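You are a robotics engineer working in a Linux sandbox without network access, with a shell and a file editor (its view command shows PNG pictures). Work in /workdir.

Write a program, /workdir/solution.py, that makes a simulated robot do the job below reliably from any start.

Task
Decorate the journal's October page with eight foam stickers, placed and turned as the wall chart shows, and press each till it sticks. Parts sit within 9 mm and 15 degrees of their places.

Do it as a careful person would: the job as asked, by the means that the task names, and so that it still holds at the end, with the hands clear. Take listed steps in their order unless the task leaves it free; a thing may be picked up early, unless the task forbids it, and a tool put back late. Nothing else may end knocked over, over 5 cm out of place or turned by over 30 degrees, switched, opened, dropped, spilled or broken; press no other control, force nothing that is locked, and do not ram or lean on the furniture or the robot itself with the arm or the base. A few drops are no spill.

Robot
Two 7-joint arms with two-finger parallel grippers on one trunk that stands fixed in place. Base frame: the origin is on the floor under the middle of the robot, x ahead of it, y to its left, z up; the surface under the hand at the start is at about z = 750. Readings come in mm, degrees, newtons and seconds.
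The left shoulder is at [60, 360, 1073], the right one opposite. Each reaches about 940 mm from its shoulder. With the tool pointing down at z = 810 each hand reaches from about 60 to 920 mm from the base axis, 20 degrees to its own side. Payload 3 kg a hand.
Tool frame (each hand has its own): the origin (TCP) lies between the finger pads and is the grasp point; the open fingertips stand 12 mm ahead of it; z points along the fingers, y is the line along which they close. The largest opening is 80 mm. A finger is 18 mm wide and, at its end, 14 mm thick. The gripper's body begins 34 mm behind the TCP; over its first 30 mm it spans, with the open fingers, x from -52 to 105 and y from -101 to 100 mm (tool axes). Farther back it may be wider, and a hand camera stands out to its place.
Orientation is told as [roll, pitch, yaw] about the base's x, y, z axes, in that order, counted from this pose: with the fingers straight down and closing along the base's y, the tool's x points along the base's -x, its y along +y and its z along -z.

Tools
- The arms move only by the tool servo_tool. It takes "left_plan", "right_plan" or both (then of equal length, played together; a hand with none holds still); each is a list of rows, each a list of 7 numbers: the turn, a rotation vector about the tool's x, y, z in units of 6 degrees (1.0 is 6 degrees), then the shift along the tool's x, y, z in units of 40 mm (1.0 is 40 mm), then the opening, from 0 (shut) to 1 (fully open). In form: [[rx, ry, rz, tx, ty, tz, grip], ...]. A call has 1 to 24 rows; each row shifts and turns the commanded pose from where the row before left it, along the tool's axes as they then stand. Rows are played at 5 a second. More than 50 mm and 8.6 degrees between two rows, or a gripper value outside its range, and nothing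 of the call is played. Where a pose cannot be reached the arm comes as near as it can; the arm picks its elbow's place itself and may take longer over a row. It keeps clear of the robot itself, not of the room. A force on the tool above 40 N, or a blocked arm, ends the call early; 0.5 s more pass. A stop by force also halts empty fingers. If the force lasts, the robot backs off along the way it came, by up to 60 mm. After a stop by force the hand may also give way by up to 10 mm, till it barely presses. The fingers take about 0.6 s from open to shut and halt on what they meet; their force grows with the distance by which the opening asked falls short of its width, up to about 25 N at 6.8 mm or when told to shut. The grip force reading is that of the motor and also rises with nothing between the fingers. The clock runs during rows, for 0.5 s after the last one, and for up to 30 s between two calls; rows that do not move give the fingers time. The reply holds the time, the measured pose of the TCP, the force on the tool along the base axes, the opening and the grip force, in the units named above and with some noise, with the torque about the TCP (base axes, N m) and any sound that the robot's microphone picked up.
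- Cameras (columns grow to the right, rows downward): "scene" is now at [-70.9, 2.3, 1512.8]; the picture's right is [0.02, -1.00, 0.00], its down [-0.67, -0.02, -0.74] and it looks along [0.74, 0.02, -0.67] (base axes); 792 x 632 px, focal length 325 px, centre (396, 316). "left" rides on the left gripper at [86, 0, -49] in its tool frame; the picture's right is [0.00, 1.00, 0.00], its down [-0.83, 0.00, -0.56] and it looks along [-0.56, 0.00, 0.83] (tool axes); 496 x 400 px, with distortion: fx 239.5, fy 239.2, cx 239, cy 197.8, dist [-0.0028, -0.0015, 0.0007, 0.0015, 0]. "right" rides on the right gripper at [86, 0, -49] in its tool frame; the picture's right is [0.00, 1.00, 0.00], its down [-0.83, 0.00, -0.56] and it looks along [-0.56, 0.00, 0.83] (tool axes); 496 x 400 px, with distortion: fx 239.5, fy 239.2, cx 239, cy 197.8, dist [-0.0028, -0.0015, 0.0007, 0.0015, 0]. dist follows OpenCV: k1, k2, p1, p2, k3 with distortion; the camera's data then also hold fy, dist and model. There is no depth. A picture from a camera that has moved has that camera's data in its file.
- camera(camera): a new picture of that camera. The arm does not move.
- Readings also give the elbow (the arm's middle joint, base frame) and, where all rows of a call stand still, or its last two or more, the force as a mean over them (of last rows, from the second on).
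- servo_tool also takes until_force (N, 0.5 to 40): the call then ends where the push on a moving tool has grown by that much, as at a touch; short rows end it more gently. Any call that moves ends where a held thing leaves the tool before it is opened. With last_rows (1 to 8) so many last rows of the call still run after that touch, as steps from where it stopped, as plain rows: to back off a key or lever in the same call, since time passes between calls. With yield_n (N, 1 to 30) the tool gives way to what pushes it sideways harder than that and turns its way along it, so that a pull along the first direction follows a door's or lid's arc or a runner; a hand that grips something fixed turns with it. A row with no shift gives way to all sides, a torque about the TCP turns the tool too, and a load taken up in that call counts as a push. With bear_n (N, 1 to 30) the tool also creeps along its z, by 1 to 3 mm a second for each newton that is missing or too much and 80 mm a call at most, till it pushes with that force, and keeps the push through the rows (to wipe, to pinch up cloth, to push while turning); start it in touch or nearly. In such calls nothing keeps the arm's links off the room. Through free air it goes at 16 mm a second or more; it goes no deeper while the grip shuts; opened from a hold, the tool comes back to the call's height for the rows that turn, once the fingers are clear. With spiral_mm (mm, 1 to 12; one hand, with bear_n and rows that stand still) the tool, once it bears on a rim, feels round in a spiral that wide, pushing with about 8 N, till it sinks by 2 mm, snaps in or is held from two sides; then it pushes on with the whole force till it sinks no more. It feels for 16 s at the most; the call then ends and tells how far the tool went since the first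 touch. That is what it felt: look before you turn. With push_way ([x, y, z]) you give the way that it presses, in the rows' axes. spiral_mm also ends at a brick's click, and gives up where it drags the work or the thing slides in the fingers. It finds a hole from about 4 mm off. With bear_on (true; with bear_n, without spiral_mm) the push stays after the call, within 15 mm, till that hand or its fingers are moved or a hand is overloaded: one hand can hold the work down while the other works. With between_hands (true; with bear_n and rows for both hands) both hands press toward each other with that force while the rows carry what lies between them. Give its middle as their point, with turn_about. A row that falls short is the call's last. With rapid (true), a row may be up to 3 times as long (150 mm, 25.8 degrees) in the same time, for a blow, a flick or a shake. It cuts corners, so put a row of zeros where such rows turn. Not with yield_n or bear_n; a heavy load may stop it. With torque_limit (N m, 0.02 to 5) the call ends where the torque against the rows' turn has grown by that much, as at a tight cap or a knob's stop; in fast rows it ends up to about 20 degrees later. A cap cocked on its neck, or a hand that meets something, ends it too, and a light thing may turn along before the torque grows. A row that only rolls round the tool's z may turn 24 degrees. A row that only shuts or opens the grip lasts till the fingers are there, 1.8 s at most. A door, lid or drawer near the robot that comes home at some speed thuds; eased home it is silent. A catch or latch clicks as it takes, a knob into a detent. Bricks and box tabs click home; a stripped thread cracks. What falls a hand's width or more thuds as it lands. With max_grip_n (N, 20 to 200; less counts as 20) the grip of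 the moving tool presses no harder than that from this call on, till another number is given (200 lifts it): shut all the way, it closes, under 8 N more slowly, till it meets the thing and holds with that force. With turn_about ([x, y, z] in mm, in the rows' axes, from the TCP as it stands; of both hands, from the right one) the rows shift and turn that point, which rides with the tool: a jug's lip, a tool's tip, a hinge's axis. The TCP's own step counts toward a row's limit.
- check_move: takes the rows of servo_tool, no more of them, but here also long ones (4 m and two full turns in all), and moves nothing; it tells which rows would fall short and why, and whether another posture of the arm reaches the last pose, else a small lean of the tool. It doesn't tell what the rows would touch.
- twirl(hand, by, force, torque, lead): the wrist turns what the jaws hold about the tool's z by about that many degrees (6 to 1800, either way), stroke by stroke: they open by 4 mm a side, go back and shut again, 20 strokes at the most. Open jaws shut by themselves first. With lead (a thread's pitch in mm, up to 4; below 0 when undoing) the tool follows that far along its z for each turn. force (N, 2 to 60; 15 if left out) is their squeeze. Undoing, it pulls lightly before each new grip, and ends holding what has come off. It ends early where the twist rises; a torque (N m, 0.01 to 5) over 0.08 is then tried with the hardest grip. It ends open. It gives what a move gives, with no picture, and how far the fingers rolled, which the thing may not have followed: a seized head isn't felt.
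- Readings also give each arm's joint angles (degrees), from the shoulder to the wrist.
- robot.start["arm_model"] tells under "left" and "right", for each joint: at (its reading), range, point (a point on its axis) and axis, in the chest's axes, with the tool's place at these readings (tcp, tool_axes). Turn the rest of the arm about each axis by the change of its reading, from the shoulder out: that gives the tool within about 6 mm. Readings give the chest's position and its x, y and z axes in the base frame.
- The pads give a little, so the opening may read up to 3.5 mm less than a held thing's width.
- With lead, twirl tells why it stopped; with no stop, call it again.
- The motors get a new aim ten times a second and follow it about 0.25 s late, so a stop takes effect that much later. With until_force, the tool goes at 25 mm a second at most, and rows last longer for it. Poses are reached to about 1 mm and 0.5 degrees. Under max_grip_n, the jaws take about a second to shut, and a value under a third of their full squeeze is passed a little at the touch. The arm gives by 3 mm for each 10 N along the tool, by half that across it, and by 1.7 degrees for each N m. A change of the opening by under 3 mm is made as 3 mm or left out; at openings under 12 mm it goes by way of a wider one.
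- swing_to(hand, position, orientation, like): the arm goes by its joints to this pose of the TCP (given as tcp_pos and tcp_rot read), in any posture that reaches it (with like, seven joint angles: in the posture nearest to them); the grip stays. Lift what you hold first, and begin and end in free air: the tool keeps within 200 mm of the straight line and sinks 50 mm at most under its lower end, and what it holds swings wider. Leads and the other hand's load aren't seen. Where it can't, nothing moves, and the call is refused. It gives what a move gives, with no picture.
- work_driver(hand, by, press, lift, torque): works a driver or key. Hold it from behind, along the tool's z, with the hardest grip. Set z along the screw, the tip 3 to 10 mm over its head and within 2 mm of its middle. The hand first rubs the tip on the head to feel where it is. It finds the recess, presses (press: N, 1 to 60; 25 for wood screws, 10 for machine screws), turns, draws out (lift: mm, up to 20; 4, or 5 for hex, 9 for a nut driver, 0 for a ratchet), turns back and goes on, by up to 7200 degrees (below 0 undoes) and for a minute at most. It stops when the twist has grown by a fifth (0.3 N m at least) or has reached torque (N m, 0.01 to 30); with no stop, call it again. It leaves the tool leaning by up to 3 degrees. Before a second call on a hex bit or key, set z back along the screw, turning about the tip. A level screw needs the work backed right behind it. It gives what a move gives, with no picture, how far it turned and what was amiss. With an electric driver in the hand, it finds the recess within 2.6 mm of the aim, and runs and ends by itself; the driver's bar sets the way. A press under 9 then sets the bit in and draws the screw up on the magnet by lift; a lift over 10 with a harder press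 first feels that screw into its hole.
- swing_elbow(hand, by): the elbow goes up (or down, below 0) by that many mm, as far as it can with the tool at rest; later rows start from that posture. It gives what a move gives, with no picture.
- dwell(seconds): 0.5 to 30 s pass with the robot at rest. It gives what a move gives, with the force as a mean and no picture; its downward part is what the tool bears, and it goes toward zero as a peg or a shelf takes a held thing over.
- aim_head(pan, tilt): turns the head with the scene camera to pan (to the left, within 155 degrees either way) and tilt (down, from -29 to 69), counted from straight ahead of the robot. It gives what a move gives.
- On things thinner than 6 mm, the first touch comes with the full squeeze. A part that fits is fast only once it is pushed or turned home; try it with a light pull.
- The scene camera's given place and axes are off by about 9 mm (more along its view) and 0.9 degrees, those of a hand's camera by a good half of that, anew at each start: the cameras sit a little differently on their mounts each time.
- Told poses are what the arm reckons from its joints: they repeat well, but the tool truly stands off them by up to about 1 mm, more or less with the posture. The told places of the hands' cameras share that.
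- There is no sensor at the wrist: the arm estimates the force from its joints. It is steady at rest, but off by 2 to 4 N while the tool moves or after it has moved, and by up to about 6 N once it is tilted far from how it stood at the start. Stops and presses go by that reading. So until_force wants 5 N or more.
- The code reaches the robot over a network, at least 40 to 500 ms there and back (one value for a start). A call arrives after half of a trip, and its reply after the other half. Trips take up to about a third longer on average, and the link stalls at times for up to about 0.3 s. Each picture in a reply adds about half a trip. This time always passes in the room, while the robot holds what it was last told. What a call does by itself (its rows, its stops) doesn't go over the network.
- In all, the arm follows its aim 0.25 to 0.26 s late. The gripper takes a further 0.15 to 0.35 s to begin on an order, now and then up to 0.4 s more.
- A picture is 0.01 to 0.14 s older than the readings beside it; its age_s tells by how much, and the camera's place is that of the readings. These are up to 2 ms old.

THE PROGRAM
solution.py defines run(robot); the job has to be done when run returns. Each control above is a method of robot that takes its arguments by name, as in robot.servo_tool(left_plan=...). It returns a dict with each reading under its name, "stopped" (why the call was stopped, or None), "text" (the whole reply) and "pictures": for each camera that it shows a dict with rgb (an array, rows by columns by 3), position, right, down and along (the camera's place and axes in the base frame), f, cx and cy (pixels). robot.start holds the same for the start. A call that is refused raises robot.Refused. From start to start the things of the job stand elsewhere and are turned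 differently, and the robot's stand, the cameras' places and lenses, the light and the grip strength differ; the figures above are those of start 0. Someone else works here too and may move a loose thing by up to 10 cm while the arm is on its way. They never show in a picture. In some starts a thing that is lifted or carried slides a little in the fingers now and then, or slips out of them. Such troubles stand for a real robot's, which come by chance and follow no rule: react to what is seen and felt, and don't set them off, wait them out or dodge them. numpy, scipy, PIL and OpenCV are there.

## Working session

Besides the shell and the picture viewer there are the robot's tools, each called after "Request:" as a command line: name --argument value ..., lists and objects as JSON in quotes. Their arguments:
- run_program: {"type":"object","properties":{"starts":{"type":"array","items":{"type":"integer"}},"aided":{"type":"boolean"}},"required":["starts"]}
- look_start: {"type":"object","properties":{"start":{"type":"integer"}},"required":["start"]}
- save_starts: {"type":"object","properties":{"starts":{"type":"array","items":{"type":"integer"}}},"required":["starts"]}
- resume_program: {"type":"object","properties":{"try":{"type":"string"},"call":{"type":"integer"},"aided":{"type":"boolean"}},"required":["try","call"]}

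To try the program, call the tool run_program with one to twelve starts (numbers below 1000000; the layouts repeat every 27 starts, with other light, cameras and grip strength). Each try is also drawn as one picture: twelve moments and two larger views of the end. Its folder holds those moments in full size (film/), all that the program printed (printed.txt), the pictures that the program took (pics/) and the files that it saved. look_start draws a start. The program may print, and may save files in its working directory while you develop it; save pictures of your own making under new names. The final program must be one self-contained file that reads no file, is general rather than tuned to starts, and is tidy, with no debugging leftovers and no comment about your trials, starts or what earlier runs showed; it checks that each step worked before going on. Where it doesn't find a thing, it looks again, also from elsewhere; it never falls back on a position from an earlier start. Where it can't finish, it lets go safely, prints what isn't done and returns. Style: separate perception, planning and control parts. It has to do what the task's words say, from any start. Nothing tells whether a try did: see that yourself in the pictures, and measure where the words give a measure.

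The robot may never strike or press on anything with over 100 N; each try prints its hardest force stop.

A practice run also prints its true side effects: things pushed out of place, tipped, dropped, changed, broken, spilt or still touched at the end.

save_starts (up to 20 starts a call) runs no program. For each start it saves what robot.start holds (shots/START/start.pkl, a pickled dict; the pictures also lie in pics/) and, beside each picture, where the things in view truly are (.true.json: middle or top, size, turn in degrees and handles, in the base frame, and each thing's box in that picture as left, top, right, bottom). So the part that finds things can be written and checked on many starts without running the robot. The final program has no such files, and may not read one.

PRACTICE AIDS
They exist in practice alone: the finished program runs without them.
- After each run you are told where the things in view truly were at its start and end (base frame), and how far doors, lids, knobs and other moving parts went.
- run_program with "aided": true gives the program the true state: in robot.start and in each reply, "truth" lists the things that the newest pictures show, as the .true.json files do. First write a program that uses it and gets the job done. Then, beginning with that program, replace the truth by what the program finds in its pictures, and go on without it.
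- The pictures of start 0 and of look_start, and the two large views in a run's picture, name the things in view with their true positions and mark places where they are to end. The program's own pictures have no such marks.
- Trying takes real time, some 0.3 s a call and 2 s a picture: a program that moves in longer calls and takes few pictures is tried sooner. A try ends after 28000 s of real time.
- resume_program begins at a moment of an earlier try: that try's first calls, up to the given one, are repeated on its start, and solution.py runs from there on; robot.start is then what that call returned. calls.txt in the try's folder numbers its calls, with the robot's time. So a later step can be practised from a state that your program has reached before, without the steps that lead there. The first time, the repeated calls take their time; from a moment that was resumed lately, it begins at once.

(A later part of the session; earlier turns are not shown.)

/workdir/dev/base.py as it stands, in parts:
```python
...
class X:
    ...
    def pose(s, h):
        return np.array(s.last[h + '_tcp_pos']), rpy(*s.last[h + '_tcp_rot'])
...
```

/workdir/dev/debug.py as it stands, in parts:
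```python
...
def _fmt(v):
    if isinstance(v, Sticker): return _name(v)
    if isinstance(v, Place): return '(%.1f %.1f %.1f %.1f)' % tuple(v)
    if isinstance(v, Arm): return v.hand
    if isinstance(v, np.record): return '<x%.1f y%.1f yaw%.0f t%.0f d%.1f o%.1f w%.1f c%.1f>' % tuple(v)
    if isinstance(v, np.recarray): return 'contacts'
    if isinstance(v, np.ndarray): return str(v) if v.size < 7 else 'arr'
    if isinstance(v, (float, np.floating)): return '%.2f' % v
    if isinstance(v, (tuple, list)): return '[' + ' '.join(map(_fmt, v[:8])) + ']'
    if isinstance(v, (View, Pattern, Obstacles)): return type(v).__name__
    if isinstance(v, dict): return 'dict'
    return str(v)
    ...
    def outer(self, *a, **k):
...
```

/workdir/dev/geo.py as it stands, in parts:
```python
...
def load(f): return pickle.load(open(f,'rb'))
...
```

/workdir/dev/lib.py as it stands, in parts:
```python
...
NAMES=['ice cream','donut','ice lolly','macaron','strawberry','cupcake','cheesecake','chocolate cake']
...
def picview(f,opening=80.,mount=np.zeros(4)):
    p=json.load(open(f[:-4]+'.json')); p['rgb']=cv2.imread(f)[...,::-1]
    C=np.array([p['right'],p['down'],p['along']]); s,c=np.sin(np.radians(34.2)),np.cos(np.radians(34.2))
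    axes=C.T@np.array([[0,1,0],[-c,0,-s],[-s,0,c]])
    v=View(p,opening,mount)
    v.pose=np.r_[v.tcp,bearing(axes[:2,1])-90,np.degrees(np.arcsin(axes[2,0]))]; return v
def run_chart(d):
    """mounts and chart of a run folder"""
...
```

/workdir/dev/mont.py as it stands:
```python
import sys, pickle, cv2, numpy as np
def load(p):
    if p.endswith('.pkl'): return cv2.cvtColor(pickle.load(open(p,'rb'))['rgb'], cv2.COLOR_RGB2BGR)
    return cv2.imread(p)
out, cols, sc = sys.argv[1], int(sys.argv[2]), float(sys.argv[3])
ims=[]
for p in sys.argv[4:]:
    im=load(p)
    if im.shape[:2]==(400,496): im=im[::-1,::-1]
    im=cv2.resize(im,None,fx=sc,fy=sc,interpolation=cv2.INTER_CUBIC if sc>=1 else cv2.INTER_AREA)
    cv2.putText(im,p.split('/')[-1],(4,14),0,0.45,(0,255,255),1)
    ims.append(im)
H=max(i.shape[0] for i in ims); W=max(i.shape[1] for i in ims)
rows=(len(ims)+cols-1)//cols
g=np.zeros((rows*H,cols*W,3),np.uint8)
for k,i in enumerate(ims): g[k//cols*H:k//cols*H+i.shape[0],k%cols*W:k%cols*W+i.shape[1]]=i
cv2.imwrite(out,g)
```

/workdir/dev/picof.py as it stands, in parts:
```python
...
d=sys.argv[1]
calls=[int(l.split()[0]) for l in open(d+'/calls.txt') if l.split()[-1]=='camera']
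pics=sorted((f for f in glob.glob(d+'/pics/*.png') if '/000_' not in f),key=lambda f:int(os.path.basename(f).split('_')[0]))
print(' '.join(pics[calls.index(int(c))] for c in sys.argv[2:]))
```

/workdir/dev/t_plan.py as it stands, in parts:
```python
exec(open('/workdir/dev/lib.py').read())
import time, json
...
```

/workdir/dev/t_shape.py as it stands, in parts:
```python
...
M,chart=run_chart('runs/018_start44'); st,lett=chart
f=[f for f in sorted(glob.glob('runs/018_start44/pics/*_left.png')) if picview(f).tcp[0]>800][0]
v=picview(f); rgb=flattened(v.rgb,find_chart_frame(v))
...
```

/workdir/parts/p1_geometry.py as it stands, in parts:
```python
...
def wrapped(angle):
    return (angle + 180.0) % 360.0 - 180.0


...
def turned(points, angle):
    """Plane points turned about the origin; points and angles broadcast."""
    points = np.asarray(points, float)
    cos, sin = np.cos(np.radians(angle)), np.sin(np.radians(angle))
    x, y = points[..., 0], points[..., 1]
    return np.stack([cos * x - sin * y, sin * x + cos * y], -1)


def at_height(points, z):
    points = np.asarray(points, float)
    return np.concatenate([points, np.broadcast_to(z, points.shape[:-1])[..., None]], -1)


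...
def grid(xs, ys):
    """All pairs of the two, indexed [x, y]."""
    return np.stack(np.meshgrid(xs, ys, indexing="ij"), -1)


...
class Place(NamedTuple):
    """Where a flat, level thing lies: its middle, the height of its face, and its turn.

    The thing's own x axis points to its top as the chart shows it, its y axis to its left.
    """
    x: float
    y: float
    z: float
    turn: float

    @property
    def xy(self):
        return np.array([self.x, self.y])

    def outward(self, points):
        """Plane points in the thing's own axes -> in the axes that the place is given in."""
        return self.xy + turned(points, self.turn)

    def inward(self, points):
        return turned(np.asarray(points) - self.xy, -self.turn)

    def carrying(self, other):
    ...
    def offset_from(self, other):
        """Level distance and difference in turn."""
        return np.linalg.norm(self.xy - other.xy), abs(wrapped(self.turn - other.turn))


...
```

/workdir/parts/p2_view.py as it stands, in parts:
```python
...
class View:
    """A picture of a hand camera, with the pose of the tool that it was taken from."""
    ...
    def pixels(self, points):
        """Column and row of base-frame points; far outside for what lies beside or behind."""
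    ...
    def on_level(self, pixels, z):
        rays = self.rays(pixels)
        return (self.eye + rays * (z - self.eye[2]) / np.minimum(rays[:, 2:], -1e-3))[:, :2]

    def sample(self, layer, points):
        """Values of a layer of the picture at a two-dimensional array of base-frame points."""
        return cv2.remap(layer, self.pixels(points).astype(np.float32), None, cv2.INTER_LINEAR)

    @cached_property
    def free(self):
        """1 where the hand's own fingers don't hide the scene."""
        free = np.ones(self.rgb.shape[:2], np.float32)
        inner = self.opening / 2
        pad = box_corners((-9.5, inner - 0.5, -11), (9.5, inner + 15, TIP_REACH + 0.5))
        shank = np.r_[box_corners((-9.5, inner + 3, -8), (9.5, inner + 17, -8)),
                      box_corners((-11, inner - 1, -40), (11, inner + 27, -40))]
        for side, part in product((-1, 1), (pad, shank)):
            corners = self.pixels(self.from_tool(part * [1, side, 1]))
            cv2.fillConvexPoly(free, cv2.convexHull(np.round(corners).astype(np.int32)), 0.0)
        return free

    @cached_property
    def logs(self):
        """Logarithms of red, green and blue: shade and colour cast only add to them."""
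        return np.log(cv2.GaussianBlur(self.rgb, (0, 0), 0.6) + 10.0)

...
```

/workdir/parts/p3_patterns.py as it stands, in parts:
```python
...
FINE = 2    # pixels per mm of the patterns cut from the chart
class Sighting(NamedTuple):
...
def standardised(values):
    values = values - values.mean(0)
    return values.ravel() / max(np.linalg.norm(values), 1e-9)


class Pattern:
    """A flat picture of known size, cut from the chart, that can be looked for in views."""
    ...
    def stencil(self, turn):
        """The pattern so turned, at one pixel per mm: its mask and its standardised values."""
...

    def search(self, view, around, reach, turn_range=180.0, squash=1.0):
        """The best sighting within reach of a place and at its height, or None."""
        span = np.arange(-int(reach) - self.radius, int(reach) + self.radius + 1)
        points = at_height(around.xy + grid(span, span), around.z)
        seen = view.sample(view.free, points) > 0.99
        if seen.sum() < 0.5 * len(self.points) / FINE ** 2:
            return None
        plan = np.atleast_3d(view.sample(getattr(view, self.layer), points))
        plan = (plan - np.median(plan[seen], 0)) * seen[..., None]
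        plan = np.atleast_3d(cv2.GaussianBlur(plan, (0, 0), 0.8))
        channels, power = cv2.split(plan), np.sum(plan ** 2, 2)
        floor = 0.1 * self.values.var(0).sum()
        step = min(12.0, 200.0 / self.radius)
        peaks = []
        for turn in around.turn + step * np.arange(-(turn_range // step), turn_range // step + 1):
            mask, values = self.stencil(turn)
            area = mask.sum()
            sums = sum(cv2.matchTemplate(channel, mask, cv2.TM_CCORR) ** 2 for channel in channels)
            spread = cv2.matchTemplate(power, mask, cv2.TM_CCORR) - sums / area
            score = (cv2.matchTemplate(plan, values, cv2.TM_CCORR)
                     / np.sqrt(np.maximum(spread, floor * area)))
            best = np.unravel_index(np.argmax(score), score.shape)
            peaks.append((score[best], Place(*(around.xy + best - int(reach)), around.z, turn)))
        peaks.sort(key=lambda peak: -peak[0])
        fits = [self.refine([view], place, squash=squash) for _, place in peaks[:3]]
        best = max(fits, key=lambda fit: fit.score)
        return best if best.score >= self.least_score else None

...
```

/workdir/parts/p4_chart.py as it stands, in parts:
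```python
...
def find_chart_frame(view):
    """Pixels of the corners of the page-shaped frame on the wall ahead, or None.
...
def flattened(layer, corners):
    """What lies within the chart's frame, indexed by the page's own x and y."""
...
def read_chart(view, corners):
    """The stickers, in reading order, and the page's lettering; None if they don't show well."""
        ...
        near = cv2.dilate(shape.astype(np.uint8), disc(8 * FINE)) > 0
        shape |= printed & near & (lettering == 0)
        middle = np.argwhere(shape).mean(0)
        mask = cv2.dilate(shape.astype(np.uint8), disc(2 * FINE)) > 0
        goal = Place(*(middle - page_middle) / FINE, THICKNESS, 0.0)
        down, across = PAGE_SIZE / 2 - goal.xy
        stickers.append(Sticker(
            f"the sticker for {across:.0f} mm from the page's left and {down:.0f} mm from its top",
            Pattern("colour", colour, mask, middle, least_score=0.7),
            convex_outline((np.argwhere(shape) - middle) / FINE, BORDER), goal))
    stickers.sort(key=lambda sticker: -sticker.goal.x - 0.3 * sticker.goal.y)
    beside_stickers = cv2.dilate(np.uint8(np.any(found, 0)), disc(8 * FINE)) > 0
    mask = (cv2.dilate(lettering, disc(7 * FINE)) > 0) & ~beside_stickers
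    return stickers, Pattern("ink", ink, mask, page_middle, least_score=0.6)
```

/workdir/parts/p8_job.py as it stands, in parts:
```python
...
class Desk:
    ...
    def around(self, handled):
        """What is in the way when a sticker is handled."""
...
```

View /workdir/view/s1.png

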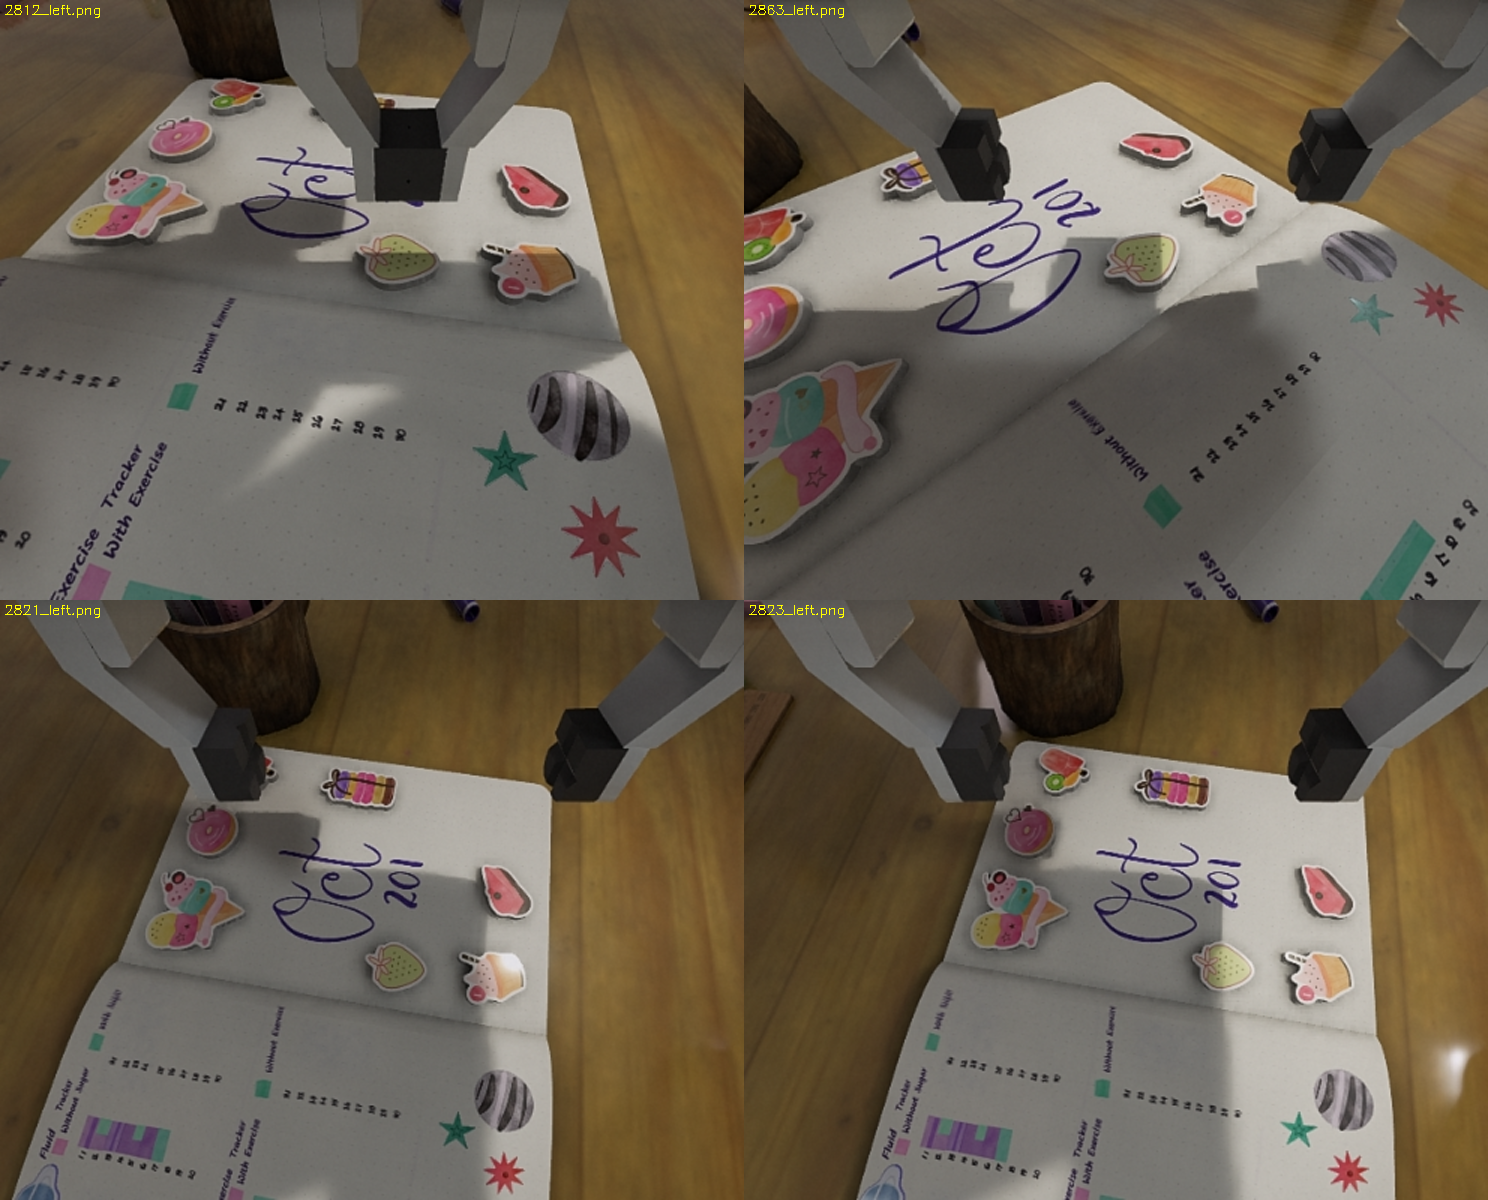

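```bash
cd /workdir; ls runs; for d in runs/01[6-9]* runs/020*; do echo $d $(ls $d/pics | grep -c png) $(grep -c TRUE $d/log.txt 2>/dev/null); done; grep TRUE runs/021_start99/log.txt | head -5; head -3 runs/021_start99/bias.txt; grep calibrate runs/021_start99/log.txt
```

```text
003_start3
004_start0
005_start0
006_start0
007_start0
008_start0
009_start0
010_start0
010_start10
010_start14
010_start19
010_start2
010_start21
010_start24
010_start28
010_start3
010_start6
010_start8
010_start9
011_start0
011_start19
011_start2
011_start21
011_start3
012_start0
013_start5
014_start44
014_start5
015_start0
015_start44
015_start5
016_start0
016_start2
016_start44
016_start5
017_start0
017_start44
017_start5
018_start0
018_start44
018_start5
019_start0
019_start2
019_start3
019_start6
020_start0
020_start2
020_start3
020_start6
021_start108
021_start99
022_start0
022_start2
runs/016_start0 4 0
runs/016_start2 4 0
runs/016_start44 4 0
runs/016_start5 4 0
runs/017_start0 81 12
runs/017_start44 66 12
runs/017_start5 85 15
runs/018_start0 176 85
runs/018_start44 212 31
runs/018_start5 189 94
runs/019_start0 177 21
runs/019_start2 186 38
runs/019_start3 163 2
runs/019_start6 188 30
runs/020_start0 195 31
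runs/020_start2 196 28
runs/020_start3 195 26
runs/020_start6 188 24
  92.3 c43       locate ice cream -> (868.4 -77.5 782.0 -5.9) off [397.35 6.17] TRUE (867.9 -79.8 782.0 -6.0) tilt 0 err(hand axes) [ 0.6 -2.2] 0
 102.5 c46           last_look right ice cream [7.00 12.00] -> (868.6 -78.8 782.0 -5.9) TRUE (867.9 -79.8 782.0 -6.0) tilt 0 err(hand axes) [ 1.2 -0. ] 0
 124.7 c54           grip_as_held right ice cream <x-1.7 y-5.5 yaw60 t-25 d2.5 o45.2 w45.2 c2.8> -> <x-1.7 y-5.5 yaw60 t-25 d2.5 o45.2 w45.2 c2.8> TRUE (586.5 220.9 842.0 -29.0) tilt 0 err(hand axes) [-50.2  23.4] 88
 644.1 c245      locate donut -> (732.4 -36.0 782.0 4.8) off [263.87 4.53] TRUE (731.2 -36.0 782.0 4.0) tilt 0 err(hand axes) [-1.2 -0.3] 1
 654.1 c248          last_look left donut [7.00 12.00] -> (730.5 -36.6 782.0 5.2) TRUE (731.2 -36.0 782.0 4.0) tilt 0 err(hand axes) [ 0.8 -0.4] 1
left [0.22, 0.52, -0.77] [680.0, 249.0, 1101.0, 0.0, -56.0]
left [0.37, 0.65, -0.98] [679.0, 250.0, 1101.0, -0.0, -56.0]
left [0.2, 0.61, -0.93] [749.0, 252.0, 1113.0, -0.0, -56.0]
   9.8 c4        calibrate left -> None [-7.3 -0.1  0.5  0.1] bias [ 0.2  0.5 -0.8]
  42.2 c24       calibrate right -> None [ 2.3  1.5 -6.8 -0.1] bias [-0.4 -0.8  0.2]
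```

```bash
cd /workdir; cat > dev/t_set.py <<'E'
# builds a set of (picture, mount, sticker, true place) from the logs of aided runs
exec(open('/workdir/dev/lib.py').read())
import re,os
out={}
for d in sorted(glob.glob('/workdir/runs/01[789]_*')+glob.glob('/workdir/runs/02[01]_*')+glob.glob('/workdir/runs/02[3-9]_*')):
    if not os.path.exists(d+'/log.txt'): continue
    calls=[int(l.split()[0]) for l in open(d+'/calls.txt') if l.split()[-1]=='camera']
    times=[float(l.split()[1]) for l in open(d+'/calls.txt') if l.split()[-1]=='camera']
    pics=sorted((f for f in glob.glob(d+'/pics/*.png') if '/000_' not in f),key=lambda f:int(os.path.basename(f).split('_')[0]))
    if len(calls)!=len(pics): print('skip',d,len(calls),len(pics)); continue
    ev=[]; moves=[]
    for l in open(d+'/log.txt'):
        t=float(l.split()[0])
        m=re.search(r'(locate|last_look \w+) ('+'|'.join(NAMES)+r') .*TRUE \(([^)]*)\) tilt 0',l)
        if m: ev.append((t,m.group(1)[:4],NAMES.index(m.group(2)),tuple(map(float,m.group(3).split()))))
    S=set()
    times=np.array(times)
    for t,kind,k,p in ev:
        i=int(np.argmin(np.abs(times-t-0.1)))
        if abs(times[i]-t)<0.6: S.add((i,k,p,kind))
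    for k in range(8):
        e=[x for x in ev if x[2]==k]
        for a,b in zip(e,e[1:]):
            if np.abs(np.subtract(a[3],b[3])).max()<0.25:
                for i in np.nonzero((times>a[0]+0.7)&(times<b[0]-0.7))[0]: S.add((int(i),k,a[3],'any'))
    M,chart=run_chart(d)
    cf=[f for f in pics[:8] if f.endswith('left.png') and picview(f).tcp[0]>800 and picview(f).pose[4]<-40]
    out[d]=dict(M=M,chart=cf[0] if cf else None,S=[(pics[i],k,p,kind) for i,k,p,kind in sorted(S)])
    print(d,len(S),Counter(s[3] for s in S),cf[:1])
pickle.dump(out,open('/workdir/dev/set.pkl','wb'))
E
python3 dev/t_set.py
```

```text
/workdir/runs/017_start0 9 Counter({'loca': 6, 'last': 3}) ['/workdir/runs/017_start0/pics/013_left.png']
/workdir/runs/017_start44 9 Counter({'loca': 6, 'last': 3}) ['/workdir/runs/017_start44/pics/014_left.png']
/workdir/runs/017_start5 11 Counter({'loca': 7, 'last': 4}) ['/workdir/runs/017_start5/pics/012_left.png']
/workdir/runs/018_start0 204 Counter({'any': 132, 'loca': 42, 'last': 30}) ['/workdir/runs/018_start0/pics/013_left.png']
/workdir/runs/018_start44 22 Counter({'loca': 12, 'last': 10}) ['/workdir/runs/018_start44/pics/014_left.png']
/workdir/runs/018_start5 113 Counter({'loca': 44, 'last': 35, 'any': 34}) ['/workdir/runs/018_start5/pics/012_left.png']
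/workdir/runs/019_start0 15 Counter({'loca': 9, 'last': 6}) ['/workdir/runs/019_start0/pics/015_left.png']
/workdir/runs/019_start2 30 Counter({'loca': 19, 'last': 10, 'any': 1}) ['/workdir/runs/019_start2/pics/012_left.png']
/workdir/runs/019_start3 2 Counter({'loca': 1, 'last': 1}) ['/workdir/runs/019_start3/pics/013_left.png']
/workdir/runs/019_start6 23 Counter({'loca': 15, 'last': 8}) ['/workdir/runs/019_start6/pics/014_left.png']
/workdir/runs/020_start0 31 Counter({'loca': 14, 'last': 9, 'any': 8}) ['/workdir/runs/020_start0/pics/013_left.png']
/workdir/runs/020_start2 21 Counter({'loca': 14, 'last': 7}) ['/workdir/runs/020_start2/pics/014_left.png']
/workdir/runs/020_start3 19 Counter({'loca': 12, 'last': 7}) ['/workdir/runs/020_start3/pics/013_left.png']
/workdir/runs/020_start6 19 Counter({'loca': 13, 'last': 6}) ['/workdir/runs/020_start6/pics/015_left.png']
/workdir/runs/021_start108 4317 Counter({'any': 4238, 'loca': 51, 'last': 28}) ['/workdir/runs/021_start108/pics/014_left.png']
/workdir/runs/021_start99 8882 Counter({'any': 8826, 'loca': 40, 'last': 16}) ['/workdir/runs/021_start99/pics/014_left.png']
```

```bash
cd /workdir; cat > dev/t_layer.py <<'E'
exec(open('/workdir/dev/lib.py').read())
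D=pickle.load(open('/workdir/dev/set.pkl','rb'))
rng=np.random.default_rng(0)
W=float(sys.argv[1])
def colour(self):
    return self.logs @ np.float32([[1.0,-1.0,0.0],[0.5,0.5,-1.0],[W,W,W]]).T
View.colour=cached_property(colour); View.colour.__set_name__(View,'colour')
base=None
rows=[]
for d,e in D.items():
    v=picview(e['chart'],80,e['M']['left']); c=find_chart_frame(v)
    # segmentation always by the standard layer
    v0=picview(e['chart'],80,e['M']['left']); v0.__dict__['colour']=v0.logs@np.float32([[1,-1,0],[.5,.5,-1],[.2,.2,.2]]).T
    st,let=read_chart(v0,c)
    sheet=flattened(v.colour,c)
    for s in st: s.pattern=Pattern('colour',sheet,s.pattern.mask>0,s.pattern.middle,0.0)
    S=e['S']; n=0
    for i in rng.permutation(len(S)):
        f,k,p,kind=S[i]; h='left' if f.endswith('left.png') else 'right'
        if kind=='any' and n>(260 if '021' in d else 25): continue
        j=json.load(open(f[:-4]+'.json')); r=np.array(p[:3])-j['position']
        if np.linalg.norm(r)>330 or -r[2]/np.linalg.norm(r)<0.72: continue
        v=picview(f,80,e['M'][h]); px=v.pixels(at_height(Place(*p).outward(st[k].outline),p[2]))
        if px.min()<3 or px[:,0].max()>492 or px[:,1].max()>(262): continue
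        n+=kind=='any'
        s=st[k].pattern.search(v,Place(p[0]+3,p[1]-3,p[2],p[3]+7),10,30)
        if s is None: continue
        o=(k+rng.integers(1,8))%8
        neg=st[o].pattern.search(v,Place(*p),25) if len(rows)%3==0 else None
        if neg and any(q[0]==f and q[1]==o and np.hypot(q[2][0]-neg.place.x,q[2][1]-neg.place.y)<8 for q in S): neg=None
        rows.append((k,s.score,*s.place.offset_from(Place(*p)),neg.score if neg else np.nan,o,f))
pickle.dump(rows,open(f'/tmp/layer{W}.pkl','wb'))
R=np.array([r[:6] for r in rows])
print('W',W,len(R))
for k in range(8):
    r=R[R[:,0]==k]; g=R[R[:,5]==k,4]
    print(' %-15s n%4d score min/2/10/50'%(NAMES[k],len(r)),np.percentile(r[:,1],[0,2,10,50]),'mm 90/max',np.percentile(r[:,2],[90,100]),'deg 50/90/max',np.percentile(r[:,3],[50,90,100]),'neg 90/max',np.nanpercentile(g,[90,100]))
E
(time python3 dev/t_layer.py 0.2) > /tmp/a.txt 2>&1 & (python3 dev/t_layer.py 0.001 > /tmp/b.txt 2>&1); wait; cat /tmp/a.txt /tmp/b.txt
```

```text
W 0.2 946
 ice cream       n  55 score min/2/10/50 [0.83 0.88 0.96 0.98] mm 90/max [2.31 3.17] deg 50/90/max [0.36 0.75 0.99] neg 90/max [0.49 0.56]
 donut           n 148 score min/2/10/50 [0.83 0.93 0.94 0.98] mm 90/max [2.53 3.14] deg 50/90/max [0.5  0.95 7.47] neg 90/max [0.63 0.64]
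 ice lolly       n 127 score min/2/10/50 [0.56 0.57 0.58 0.98] mm 90/max [8.34 9.67] deg 50/90/max [ 0.52 82.49 90.96] neg 90/max [0.65 0.68]
 macaron         n 130 score min/2/10/50 [0.41 0.46 0.87 0.97] mm 90/max [2.37 5.19] deg 50/90/max [ 0.35  0.7  29.13] neg 90/max [0.57 0.69]
 strawberry      n 106 score min/2/10/50 [0.69 0.71 0.8  0.95] mm 90/max [2.43 3.41] deg 50/90/max [0.35 1.34 2.81] neg 90/max [0.66 0.67]
 cupcake         n 136 score min/2/10/50 [0.48 0.89 0.94 0.98] mm 90/max [2.83 3.12] deg 50/90/max [0.31 0.93 2.02] neg 90/max [0.62 0.66]
 cheesecake      n 158 score min/2/10/50 [0.72 0.88 0.93 0.98] mm 90/max [2.43 3.78] deg 50/90/max [0.3  0.88 2.06] neg 90/max [0.57 0.59]
 chocolate cake  n  86 score min/2/10/50 [0.59 0.65 0.9  0.97] mm 90/max [1.78 8.05] deg 50/90/max [ 0.68  1.85 77.26] neg 90/max [0.52 0.56]

real	1m59.655s
user	1m58.386s
sys	0m0.527s
W 0.001 946
 ice cream       n  55 score min/2/10/50 [0.89 0.99 0.99 0.99] mm 90/max [2.3  3.17] deg 50/90/max [0.37 0.72 0.86] neg 90/max [0.58 0.61]
 donut           n 148 score min/2/10/50 [0.88 0.97 0.98 0.99] mm 90/max [2.55 3.18] deg 50/90/max [0.48 0.97 9.12] neg 90/max [0.65 0.66]
 ice lolly       n 127 score min/2/10/50 [0.59 0.65 0.67 0.99] mm 90/max [7.86 9.85] deg 50/90/max [ 0.61 79.12 91.6 ] neg 90/max [0.68 0.72]
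 macaron         n 130 score min/2/10/50 [0.46 0.49 0.97 0.99] mm 90/max [2.5  4.92] deg 50/90/max [ 0.28  0.67 28.72] neg 90/max [0.6  0.76]
 strawberry      n 106 score min/2/10/50 [0.9  0.93 0.96 0.99] mm 90/max [2.33 3.38] deg 50/90/max [0.35 0.84 1.76] neg 90/max [0.67 0.73]
 cupcake         n 136 score min/2/10/50 [0.68 0.96 0.97 0.99] mm 90/max [2.83 3.13] deg 50/90/max [0.26 0.9  2.61] neg 90/max [0.69 0.74]
 cheesecake      n 158 score min/2/10/50 [0.87 0.95 0.97 0.98] mm 90/max [2.43 3.64] deg 50/90/max [0.32 0.81 2.81] neg 90/max [0.66 0.67]
 chocolate cake  n  86 score min/2/10/50 [0.73 0.84 0.92 0.96] mm 90/max [1.76 2.55] deg 50/90/max [0.6  1.4  1.75] neg 90/max [0.66 0.69]
```

```bash
cd /workdir; cat > /tmp/v.py <<'E'
import pickle
R=pickle.load(open('/tmp/layer0.001.pkl','rb'))
bad=sorted([r for r in R if r[1]<0.88],key=lambda r:r[1])
for r in bad: print(r[0],round(r[1],2),round(r[2],1),round(r[3]),r[6][14:])
E
python3 /tmp/v.py
```

```text
3 0.46 4.9 29 021_start99/pics/4507_left.png
3 0.49 4.8 25 021_start99/pics/4486_left.png
3 0.49 2.6 16 021_start99/pics/3172_left.png
3 0.49 2.0 10 021_start99/pics/5118_left.png
3 0.5 3.7 18 021_start99/pics/3797_left.png
3 0.5 2.8 16 021_start99/pics/3193_left.png
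2 0.59 2.0 47 021_start108/pics/4131_right.png
2 0.64 5.9 71 021_start108/pics/2034_right.png
2 0.65 7.3 74 021_start108/pics/4010_right.png
2 0.65 7.2 74 021_start108/pics/3825_right.png
2 0.65 7.9 77 021_start108/pics/2359_right.png
2 0.66 8.0 80 021_start108/pics/2329_right.png
2 0.66 7.4 77 021_start108/pics/2155_right.png
2 0.66 7.1 77 021_start108/pics/3408_right.png
2 0.66 7.3 79 021_start108/pics/2636_right.png
2 0.66 7.9 78 021_start108/pics/3704_right.png
2 0.67 8.2 81 021_start108/pics/3197_right.png
2 0.67 8.1 82 021_start108/pics/2512_right.png
2 0.67 9.0 84 021_start108/pics/3140_right.png
2 0.67 7.1 77 021_start108/pics/2272_right.png
2 0.67 7.2 76 021_start108/pics/3883_right.png
2 0.68 7.9 85 021_start108/pics/3649_right.png
2 0.68 7.5 80 021_start108/pics/3583_right.png
2 0.68 9.9 89 021_start108/pics/2481_right.png
2 0.68 9.0 86 021_start108/pics/3080_right.png
2 0.68 7.8 78 021_start108/pics/3018_right.png
2 0.68 7.9 81 021_start108/pics/4190_right.png
2 0.68 8.6 92 021_start108/pics/3376_right.png
5 0.68 1.5 3 021_start108/pics/2821_left.png
2 0.68 7.8 81 021_start108/pics/2924_right.png
2 0.69 8.7 87 021_start108/pics/2089_right.png
2 0.69 9.2 87 021_start108/pics/3346_right.png
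7 0.73 1.3 1 021_start99/pics/1786_left.png
3 0.75 2.0 2 018_start0/pics/315_right.png
7 0.83 0.9 1 021_start99/pics/2456_left.png
7 0.84 0.9 1 021_start99/pics/1847_left.png
7 0.85 0.9 0 018_start0/pics/435_right.png
7 0.86 1.1 0 020_start0/pics/059_right.png
2 0.87 1.3 3 019_start6/pics/597_left.png
6 0.87 1.0 3 018_start5/pics/505_left.png
1 0.88 1.6 9 018_start0/pics/365_right.png
```

```bash
cd /workdir; python3 dev/mont.py view/s1.png 3 1.0 runs/021_start99/pics/4507_left.png runs/021_start108/pics/4131_right.png runs/021_start108/pics/2034_right.png runs/021_start99/pics/1786_left.png runs/018_start0/pics/315_right.png runs/018_start0/pics/365_right.png; grep -E "ice lolly.*TRUE" runs/021_start108/log.txt | cut -c1-200 | head -5
```

```text
 620.0 c269      locate ice lolly -> (786.3 -31.0 782.0 11.8) off [238.51 11.94] TRUE (786.1 -31.7 782.0 12.0) tilt 0 err(hand axes) [-0.5 -0.5] -0
4708.5 c1867     locate ice lolly -> (785.5 -30.5 782.0 11.7) off [236.89 11.51] TRUE (785.1 -31.7 782.0 12.0) tilt 0 err(hand axes) [-1.  -0.8] -0
4725.7 c1872         last_look right ice lolly [7.00 12.00] -> (785.2 -32.9 782.0 11.6) TRUE (785.1 -31.7 782.0 12.0) tilt 0 err(hand axes) [-1.   0.7] -0
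4753.3 c1889     locate ice lolly -> (779.9 -31.9 782.0 10.8) off [235.71 10.65] TRUE (780.1 -31.7 782.0 11.0) tilt 0 err(hand axes) [-0.   0.2] -0
4764.4 c1893         last_look right ice lolly [7.00 12.00] -> (780.5 -32.5 782.0 11.0) TRUE (780.1 -31.7 782.0 11.0) tilt 0 err(hand axes) [ 0.6 -0.7] -0
```

View /workdir/view/s1.png

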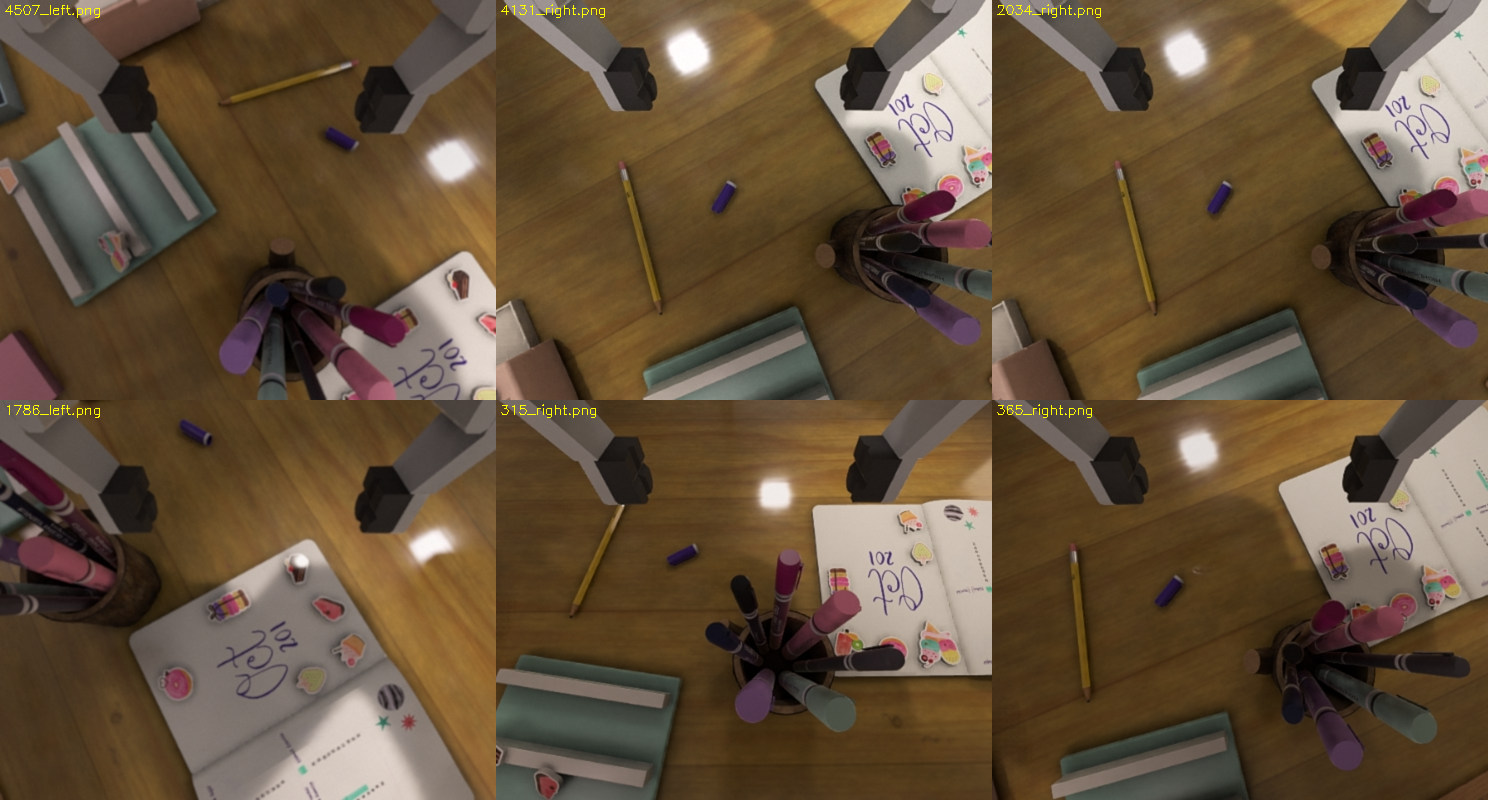

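```bash
cd /workdir; cat dev/e15.py; tail -30 runs/022_start0/printed.txt | cut -c1-200; cat dev/knock.py dev/fin.py dev/t_plan.py
```

```text
def run(robot):
    job = Job(robot); job.prepare(); desk = job.desk
    rng = np.random.default_rng(int(abs(robot.start['left_tcp_pos'][0] * 10))); out = open('travel.txt', 'w'); rec = []
    note = Arm.note
    def n2(self, reply): note(self, reply); self.joints = np.array(reply[self.hand + '_joint angles']); self.text = reply['text']; rec.append((self.hand, self.pose.copy(), self.joints, np.array(self.elbow)))
    Arm.note = n2
    hand = 'left'
    for n in range(130):
        if n % 13 == 0: hand = HANDS[n // 13 % 2]
        arm = job.arms[hand]
        for _ in range(20):
            pt = np.r_[rng.uniform(450, 900), rng.uniform(-300, 300) + desk.page.y - 230, PAGE_Z]
            cost, pose = plan_view(hand, pt, rng.choice([180., 260.]), desk.obstacles, arm.pose)
            if np.isfinite(cost): break
        start = arm.pose.copy()
        for attempt in range(3):
            try:
                job.travel(hand, pose); break
            except Failure as f:
                w, _, b = posture(hand, pose[None])
                print(n, attempt, hand, str(f)[-22:], 'from', np.int32(start), 'to', np.int32(pose), 'at', np.int32(arm.pose), 'J', np.int32(arm.joints), 'el', np.int32(arm.elbow), 'str %.0f bend %.0f tw %.0f' % (np.linalg.norm(w - SHOULDER[hand]), b[0], twist_of(hand, pose)), file=out, flush=True)
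                if attempt == 0: print('    ', arm.text[:200].replace('\n', ' '), file=out, flush=True)
        pickle.dump(rec, open('travel.pkl', 'wb'))
    job.withdraw()

def _survey(job, pose):
    """page and stickers relative to it, from a fixed pose of the left hand"""
    arm = job.travel('left', pose); v = arm.look()
    if not job.note_page(v): return None
    out = {}
    for k in job.stickers:
        if job.desk.on_page(job.desk.places[k]):
            s = k.pattern.search(v, job.desk.places[k], 14, 30)
            if s: job.desk.places[k] = s.place; out[k] = s.place.relative_to(job.desk.page)
    return out

def _knock(job, sign, pace=45.0):
    """knock the journal along x; returns each sticker's slip"""
    desk = job.desk; arm = job.arms['left']
    job.see_page(); arm.set_opening(80)
    def watch(): return aimed_poses(np.r_[desk.page.xy, PAGE_Z], 215.0, [0.0], [20.0])[0]
    before = _survey(job, watch()); p0 = desk.page
    start = desk.page.outward([-sign * (105 + 9 + 62), 55.0])
    at = np.r_[start, TABLE_Z + 12 + 2.0, 0.0, 0.0]
    job.travel('left', raised(at, 50)); arm.set_opening(0.0); arm.follow([raised(at, 10)]); arm.follow([at], 4.0)
    stop = arm.shift(np.r_[sign * 80.0 * heading(desk.page.turn), 0], pace, rest=0)
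    arm.shift(np.r_[-sign * 8.0, 0, 0], 8); arm.shift(-DOWN * 50, 25); arm.set_opening(80)
    desk.page_moved_to(Place(p0.x + sign * 20, *p0[1:])); job.see_page()
    after = _survey(job, watch())
    slips = {k: (after[k].xy - before[k].xy, wrapped(after[k].turn - before[k].turn)) for k in before if k in after}
    return slips, 'page moved %s %.1f %s' % (desk.page.xy - p0.xy, desk.page.turn - p0.turn, stop or '')

_run = run
def run(robot):
    _run(robot); job = _S['job']; out = open('fin.txt', 'w')
    print('t %.0f' % _S['t'], 'moves', [job.moves[k] for k in job.stickers], file=out, flush=True)
    try:
        slips, text = _knock(job, -1)
        print(text, ' '.join('%s %.1f' % (_name(k)[:5], np.linalg.norm(s[0])) for k, s in slips.items()), file=out, flush=True)
        job.see_page(); job.withdraw()
    except Exception as e:
        print('knock failed', repr(e), file=out, flush=True)
exec(open('/workdir/dev/lib.py').read())
import time, json
v=newview('runs/011_start2/chart.pkl'); st,lett=read_chart(v,find_chart_frame(v))
t0=time.time(); G={k:grip_contacts(k) for k in st}; print('grips %.1fs'%(time.time()-t0))
P0=np.load('view/pts0.npy'); P0=P0[(P0[:,2]>773)&(P0[:,0]<760)&((P0[:,1]>20)|(P0[:,1]<-200))]
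DT=[-10,0,20,0,0,-20,0,20]
def layout(s):
    T={}
    for f in glob.glob(f'shots/{s}/pics/*.true.json'):
        for t in json.load(open(f))['things']: T[t['name']]=t
    for n,ref in (('pink highlighter cap',(675,135)),('grey fineliner cap',(704,147)),('thermal printer',(642,-280)),('magenta gel pen cap',(658,103)),('black fineliner cap',(669,79))):
        if n in T: d=np.array(T[n]['centre'][:2])-ref; break
    S=[T.get('foam %s sticker'%n) for n in NAMES]
    return d,S
REL=np.array([(68,0),(-60,56),(0,56),(68,56),(-60,0),(-60,-56),(0,0),(0,-56.)])
for s in map(int,sys.argv[1:]) if len(sys.argv)>1 else range(27):
    d,S=layout(s); j=[i for i,t in enumerate(S) if t]
    if not j: print(s,'no truth'); continue
    j=j[0]; yaw=S[j]['yaw']+90; c=np.array(S[j]['centre'][:2])-turned(REL[j],yaw)
    rack=at_height(c+turned(grid(np.arange(-75,85,1.5),np.arange(-80,80,1.5)).reshape(-1,2),yaw),787.)
    D=Desk(Obstacles(np.r_[P0+np.r_[d,0],rack]),Place(605+d[0],230+d[1],757.,0))
    D.places={k:Place(*(c+turned(r-(turned(k.outline,dt).min(0)+turned(k.outline,dt).max(0))/2,yaw)),782.,yaw+dt) for k,r,dt in zip(st,REL,DT)}; D.rack=Rack(D.places)
    out=[]; t0=time.time()
    for k,n in zip(st,NAMES):
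        txt=n[:5]+':'
        for leg in range(3):
            goal=D.page.carrying(k.goal)
            try: ch,end=plan_transfer(G[k],{h:0 for h in HANDS},D.places[k],goal,D.resting_places(k,lett),D.around(k))
            except Failure: txt+='FAIL'; break
            ps=np.array([contact_poses(ch.hand,ch.contact,p) for p in (D.places[k],end)])
            gap=clearances(ch.hand,ps,D.obstacles).min()
            try: r=plan_route(ch.hand,ps[0],raised(ps[1],15),D.obstacles,True); rt='' if r[1][2]<820 else '^%d'%r[1][2]
            except Failure: rt='!'
            txt+='%s%.0f/%.0f/%.0f c%.1f g%.0f%s '%(ch.hand[0].upper(),ch.contact.yaw,ch.contact.tilt,ch.contact.depth,ch.cost,gap,rt)
            D.places[k]=end
            if end==goal: break
        out.append(txt)
    print(s,d,np.round(c),yaw,'%.0fs'%(time.time()-t0),'|'.join(out))
```

```bash
cd /workdir; cp -r parts /tmp/parts_021; python3 - <<'E'
import re
def sub(f,a,b,n=1):
    s=open(f).read(); assert s.count(a)>=1,(f,a); open(f,'w').write(s.replace(a,b) if n==0 else s.replace(a,b,n))
g='parts/p1_geometry.py'
sub(g,'''    """Where a flat, level thing lies: its middle, the height of its face, and its turn.

    The thing's own x axis points to its top as the chart shows it, its y axis to its left.
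    """
    x: float
    y: float
    z: float
    turn: float

    @property
    def xy(self):
        return np.array([self.x, self.y])
''','''    """Where a flat thing lies: the middle of its face, its turn, and how it then leans.

    The thing's own x axis points to its top as the chart shows it, its y axis to its left.
    Its lean is a level rotation vector.
    """
    x: float
    y: float
    z: float
    turn: float
    lean_x: float = 0.0
    lean_y: float = 0.0

    @property
    def xy(self):
        return np.array([self.x, self.y])

    @property
    def lean(self):
        return np.hypot(self.lean_x, self.lean_y)

    @property
    def tipping(self):
        return Rotation.from_rotvec([self.lean_x, self.lean_y, 0.0], degrees=True).as_matrix()

    def on_face(self, offsets):
        """Points in space, from level offsets from the middle that lean with the thing."""
        return np.array(self[:3]) + offsets @ self.tipping[:, :2].T
''')
v='parts/p2_view.py'
sub(v,'''    @cached_property
    def ink(self):''','''    @cached_property
    def tint(self):
        """Colour without brightness, which the edges of shadows hardly change."""
        return self.colour[..., :2].copy()

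    @cached_property
    def ink(self):''')
p='parts/p3_patterns.py'
s=open(p).read()
s=s[:s.index('    def search(')]+'''    def search(self, view, around, reach, turn_range=180.0, squash=1.0, least_score=None):
        """The best sighting within reach of a place and in its plane, or None."""
        span = np.arange(-int(reach) - self.radius, int(reach) + self.radius + 1)
        points = around.on_face(grid(span, span))
        seen = view.sample(view.free, points) > 0.99
        if seen.sum() < 0.5 * len(self.points) / FINE ** 2:
            return None
        plan = np.atleast_3d(view.sample(getattr(view, self.layer), points))
        plan = (plan - np.median(plan[seen], 0)) * seen[..., None]
        plan = np.atleast_3d(cv2.GaussianBlur(plan, (0, 0), 0.8))
        channels, power = cv2.split(plan), np.sum(plan ** 2, 2)
        floor = 0.1 * self.values.var(0).sum()
        step = min(12.0, 200.0 / self.radius)
        peaks = []
        for turn in around.turn + step * np.arange(-(turn_range // step), turn_range // step + 1):
            mask, values = self.stencil(turn)
            area = mask.sum()
            sums = sum(cv2.matchTemplate(channel, mask, cv2.TM_CCORR) ** 2 for channel in channels)
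            spread = cv2.matchTemplate(power, mask, cv2.TM_CCORR) - sums / area
            score = (cv2.matchTemplate(plan, values, cv2.TM_CCORR)
                     / np.sqrt(np.maximum(spread, floor * area)))
            best = np.unravel_index(np.argmax(score), score.shape)
            middle = around.on_face(np.subtract(best, int(reach)))
            peaks.append((score[best], Place(*middle, turn, around.lean_x, around.lean_y)))
        peaks.sort(key=lambda peak: -peak[0])
        fits = [self.refine([view], place, squash=squash) for _, place in peaks[:3]]
        best = max(fits, key=lambda fit: fit.score)
        in_range = best.place.offset_from(around)[1] <= turn_range + step
        return best if in_range and best.score >= (least_score or self.least_score) else None

    def spread_out(self, place, view, squash):
        """The pattern's points at a place, narrowed along the viewing hand's closing axis."""
        points = turned(self.points[::2], place.turn)
        closing = view.axes[:2, 1]
        return place.on_face(points + np.outer(points @ closing, closing) * (squash - 1.0))[None]

    def refine(self, views, place, free=("x", "y", "turn"), squash=1.0):
        """Fit some fields of the place so that the pattern agrees best with all the views."""
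        shown = [view.sample(view.free, self.spread_out(place, view, squash))[0] > 0.99
                 for view in views]
        if min(part.mean() for part in shown) < 0.6:
            return Sighting(place, 0.0)
        wanted = np.concatenate([standardised(self.values[::2][part]) for part in shown])

        def observed(guess):
            return np.concatenate([standardised(view.sample(
                getattr(view, self.layer), self.spread_out(Place(*guess), view, squash))[0][part])
                for view, part in zip(views, shown)])

        steps = np.diag([0.4, 0.4, 0.4, 30.0 / self.radius, 2.0, 2.0])[np.isin(Place._fields, free)]
        guess = np.array(place, float)
        for _ in range(20):
            slopes = np.stack([observed(guess + s) - observed(guess - s) for s in steps], 1) / 2
            change = np.linalg.lstsq(slopes, wanted - observed(guess), rcond=None)[0]
            guess += np.clip(change, -3, 3) @ steps
            if np.abs(change).max() < 0.03:
                break
        guess[3] = wrapped(guess[3])
        return Sighting(Place(*guess), float(observed(guess) @ wanted) / len(views))
'''
open(p,'w').write(s)
sub('parts/p4_chart.py','Pattern("colour", colour, mask, middle, least_score=0.7)','Pattern("tint", colour[..., :2].copy(), mask, middle, least_score=0.75)')
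sub('dev/debug.py',"'(%.1f %.1f %.1f %.1f)' % tuple(v)","'(%.1f %.1f %.1f %.1f' % tuple(v[:4]) + (' lean %.0f %.0f)' % v[4:] if v.lean else ')')")
E
grep -E "confirm" runs/021_start99/log.txt | sed 's/  */ /g' | cut -c1-120 | awk '{print $4,$5}' | sort | uniq -c;  grep -E "confirm" runs/021_start108/log.txt | sed 's/  */ /g' | cut -c1-120 | awk '{print $4,$5}' | sort | uniq -c; grep -E "hunt [a-z]" runs/021_start99/log.txt | grep -v '!!' | awk '{print int($1/500)*500,$4,$5}' | uniq -c | head -40; grep -E "hunt [a-z]" runs/021_start108/log.txt | grep -v '!!' | awk '{print int($1/1000)*1000,$4,$5}' | uniq -c | head -40
```

```text
      1 cheesecake (798.0
     12 confirm Failure
      1 ice cream
      2 ice lolly
      1 strawberry (574.4
      3 strawberry (574.9
      1 strawberry (575.5
      5 0 ice cream
      1 500 ice cream
      2 500 ice lolly
      2 1000 ice lolly
      2 1500 ice lolly
      1 2000 cheesecake 
      6 2500 ice cream
      1 3000 ice cream
      2 3000 ice lolly
      2 3500 ice lolly
      2 4000 ice lolly
      1 4500 ice lolly
      4 4500 ice cream
      3 5000 ice cream
      2 5000 ice lolly
      3 5500 ice lolly
      2 6000 ice lolly
      7 6500 ice cream
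      3 7000 ice lolly
      2 7500 ice lolly
      2 8000 ice lolly
      7 8500 ice cream
      3 9000 ice lolly
      2 9500 ice lolly
      2 10000 ice lolly
      7 10500 ice cream
      3 11000 ice lolly
      2 11500 ice lolly
      2 12000 ice lolly
      7 12500 ice cream
      3 13000 ice lolly
      2 13500 ice lolly
      2 14000 ice lolly
      7 14500 ice cream
      3 15000 ice lolly
      2 15500 ice lolly
      2 16000 ice lolly
      6 0 ice cream
      2 0 ice lolly
      4 1000 ice lolly
      1 1000 chocolate cake
      5 2000 chocolate cake
      7 2000 ice cream
      1 2000 ice lolly
      6 3000 ice lolly
      3 3000 chocolate cake
      4 4000 chocolate cake
      1 4000 ice cream
      2 4000 ice lolly
      1 4000 chocolate cake
      7 5000 chocolate cake
      6 6000 chocolate cake
      2 6000 strawberry 
      1 7000 strawberry 
      9 7000 chocolate cake
      7 8000 chocolate cake
      8 9000 chocolate cake
      4 10000 chocolate cake
```

```bash
cd /workdir; grep note_rack runs/021_start99/log.txt | tail -1 | cut -c1-150;  grep note_rack runs/021_start108/log.txt | tail -1 | cut -c1-150; cat > /tmp/v.py <<'E'
exec(open('/workdir/dev/lib.py').read())
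import os
out=[]
for d,c,lo,hi in (('021_start99',(800,-35,770),4400,4900),('021_start108',(785,-90,770),3600,4000)):
    fs=[f for f in glob.glob(f'/workdir/runs/{d}/pics/*.png') if lo<int(os.path.basename(f).split('_')[0])<hi]
    sc=[]
    for f in fs:
        v=picview(f); p=v.pixels(np.array(c,float)); sc.append((np.linalg.norm(p-[240,150]),f,v.eye))
    sc.sort(key=lambda s:s[0]); ch=[]
    for s in sc:
        if all(np.linalg.norm(s[2]-o[2])>50 for o in ch): ch.append(s)
    out+=[s[1] for s in ch[:3]]
print(' '.join(out))
E
python3 dev/mont.py view/s1.png 3 1.2 $(python3 /tmp/v.py)
```

```text
16356.3 c5562     note_rack View (789.7 -79.0 778.0 5.4) -> None (789.7 -79.0 778.0 5.4) rails [-54.2   5.4  73.1]
10586.9 c4201     note_rack View (773.5 -75.6 778.0 -8.3) -> None (773.5 -75.6 778.0 -8.3) rails [-55.    5.3  74.4]
```

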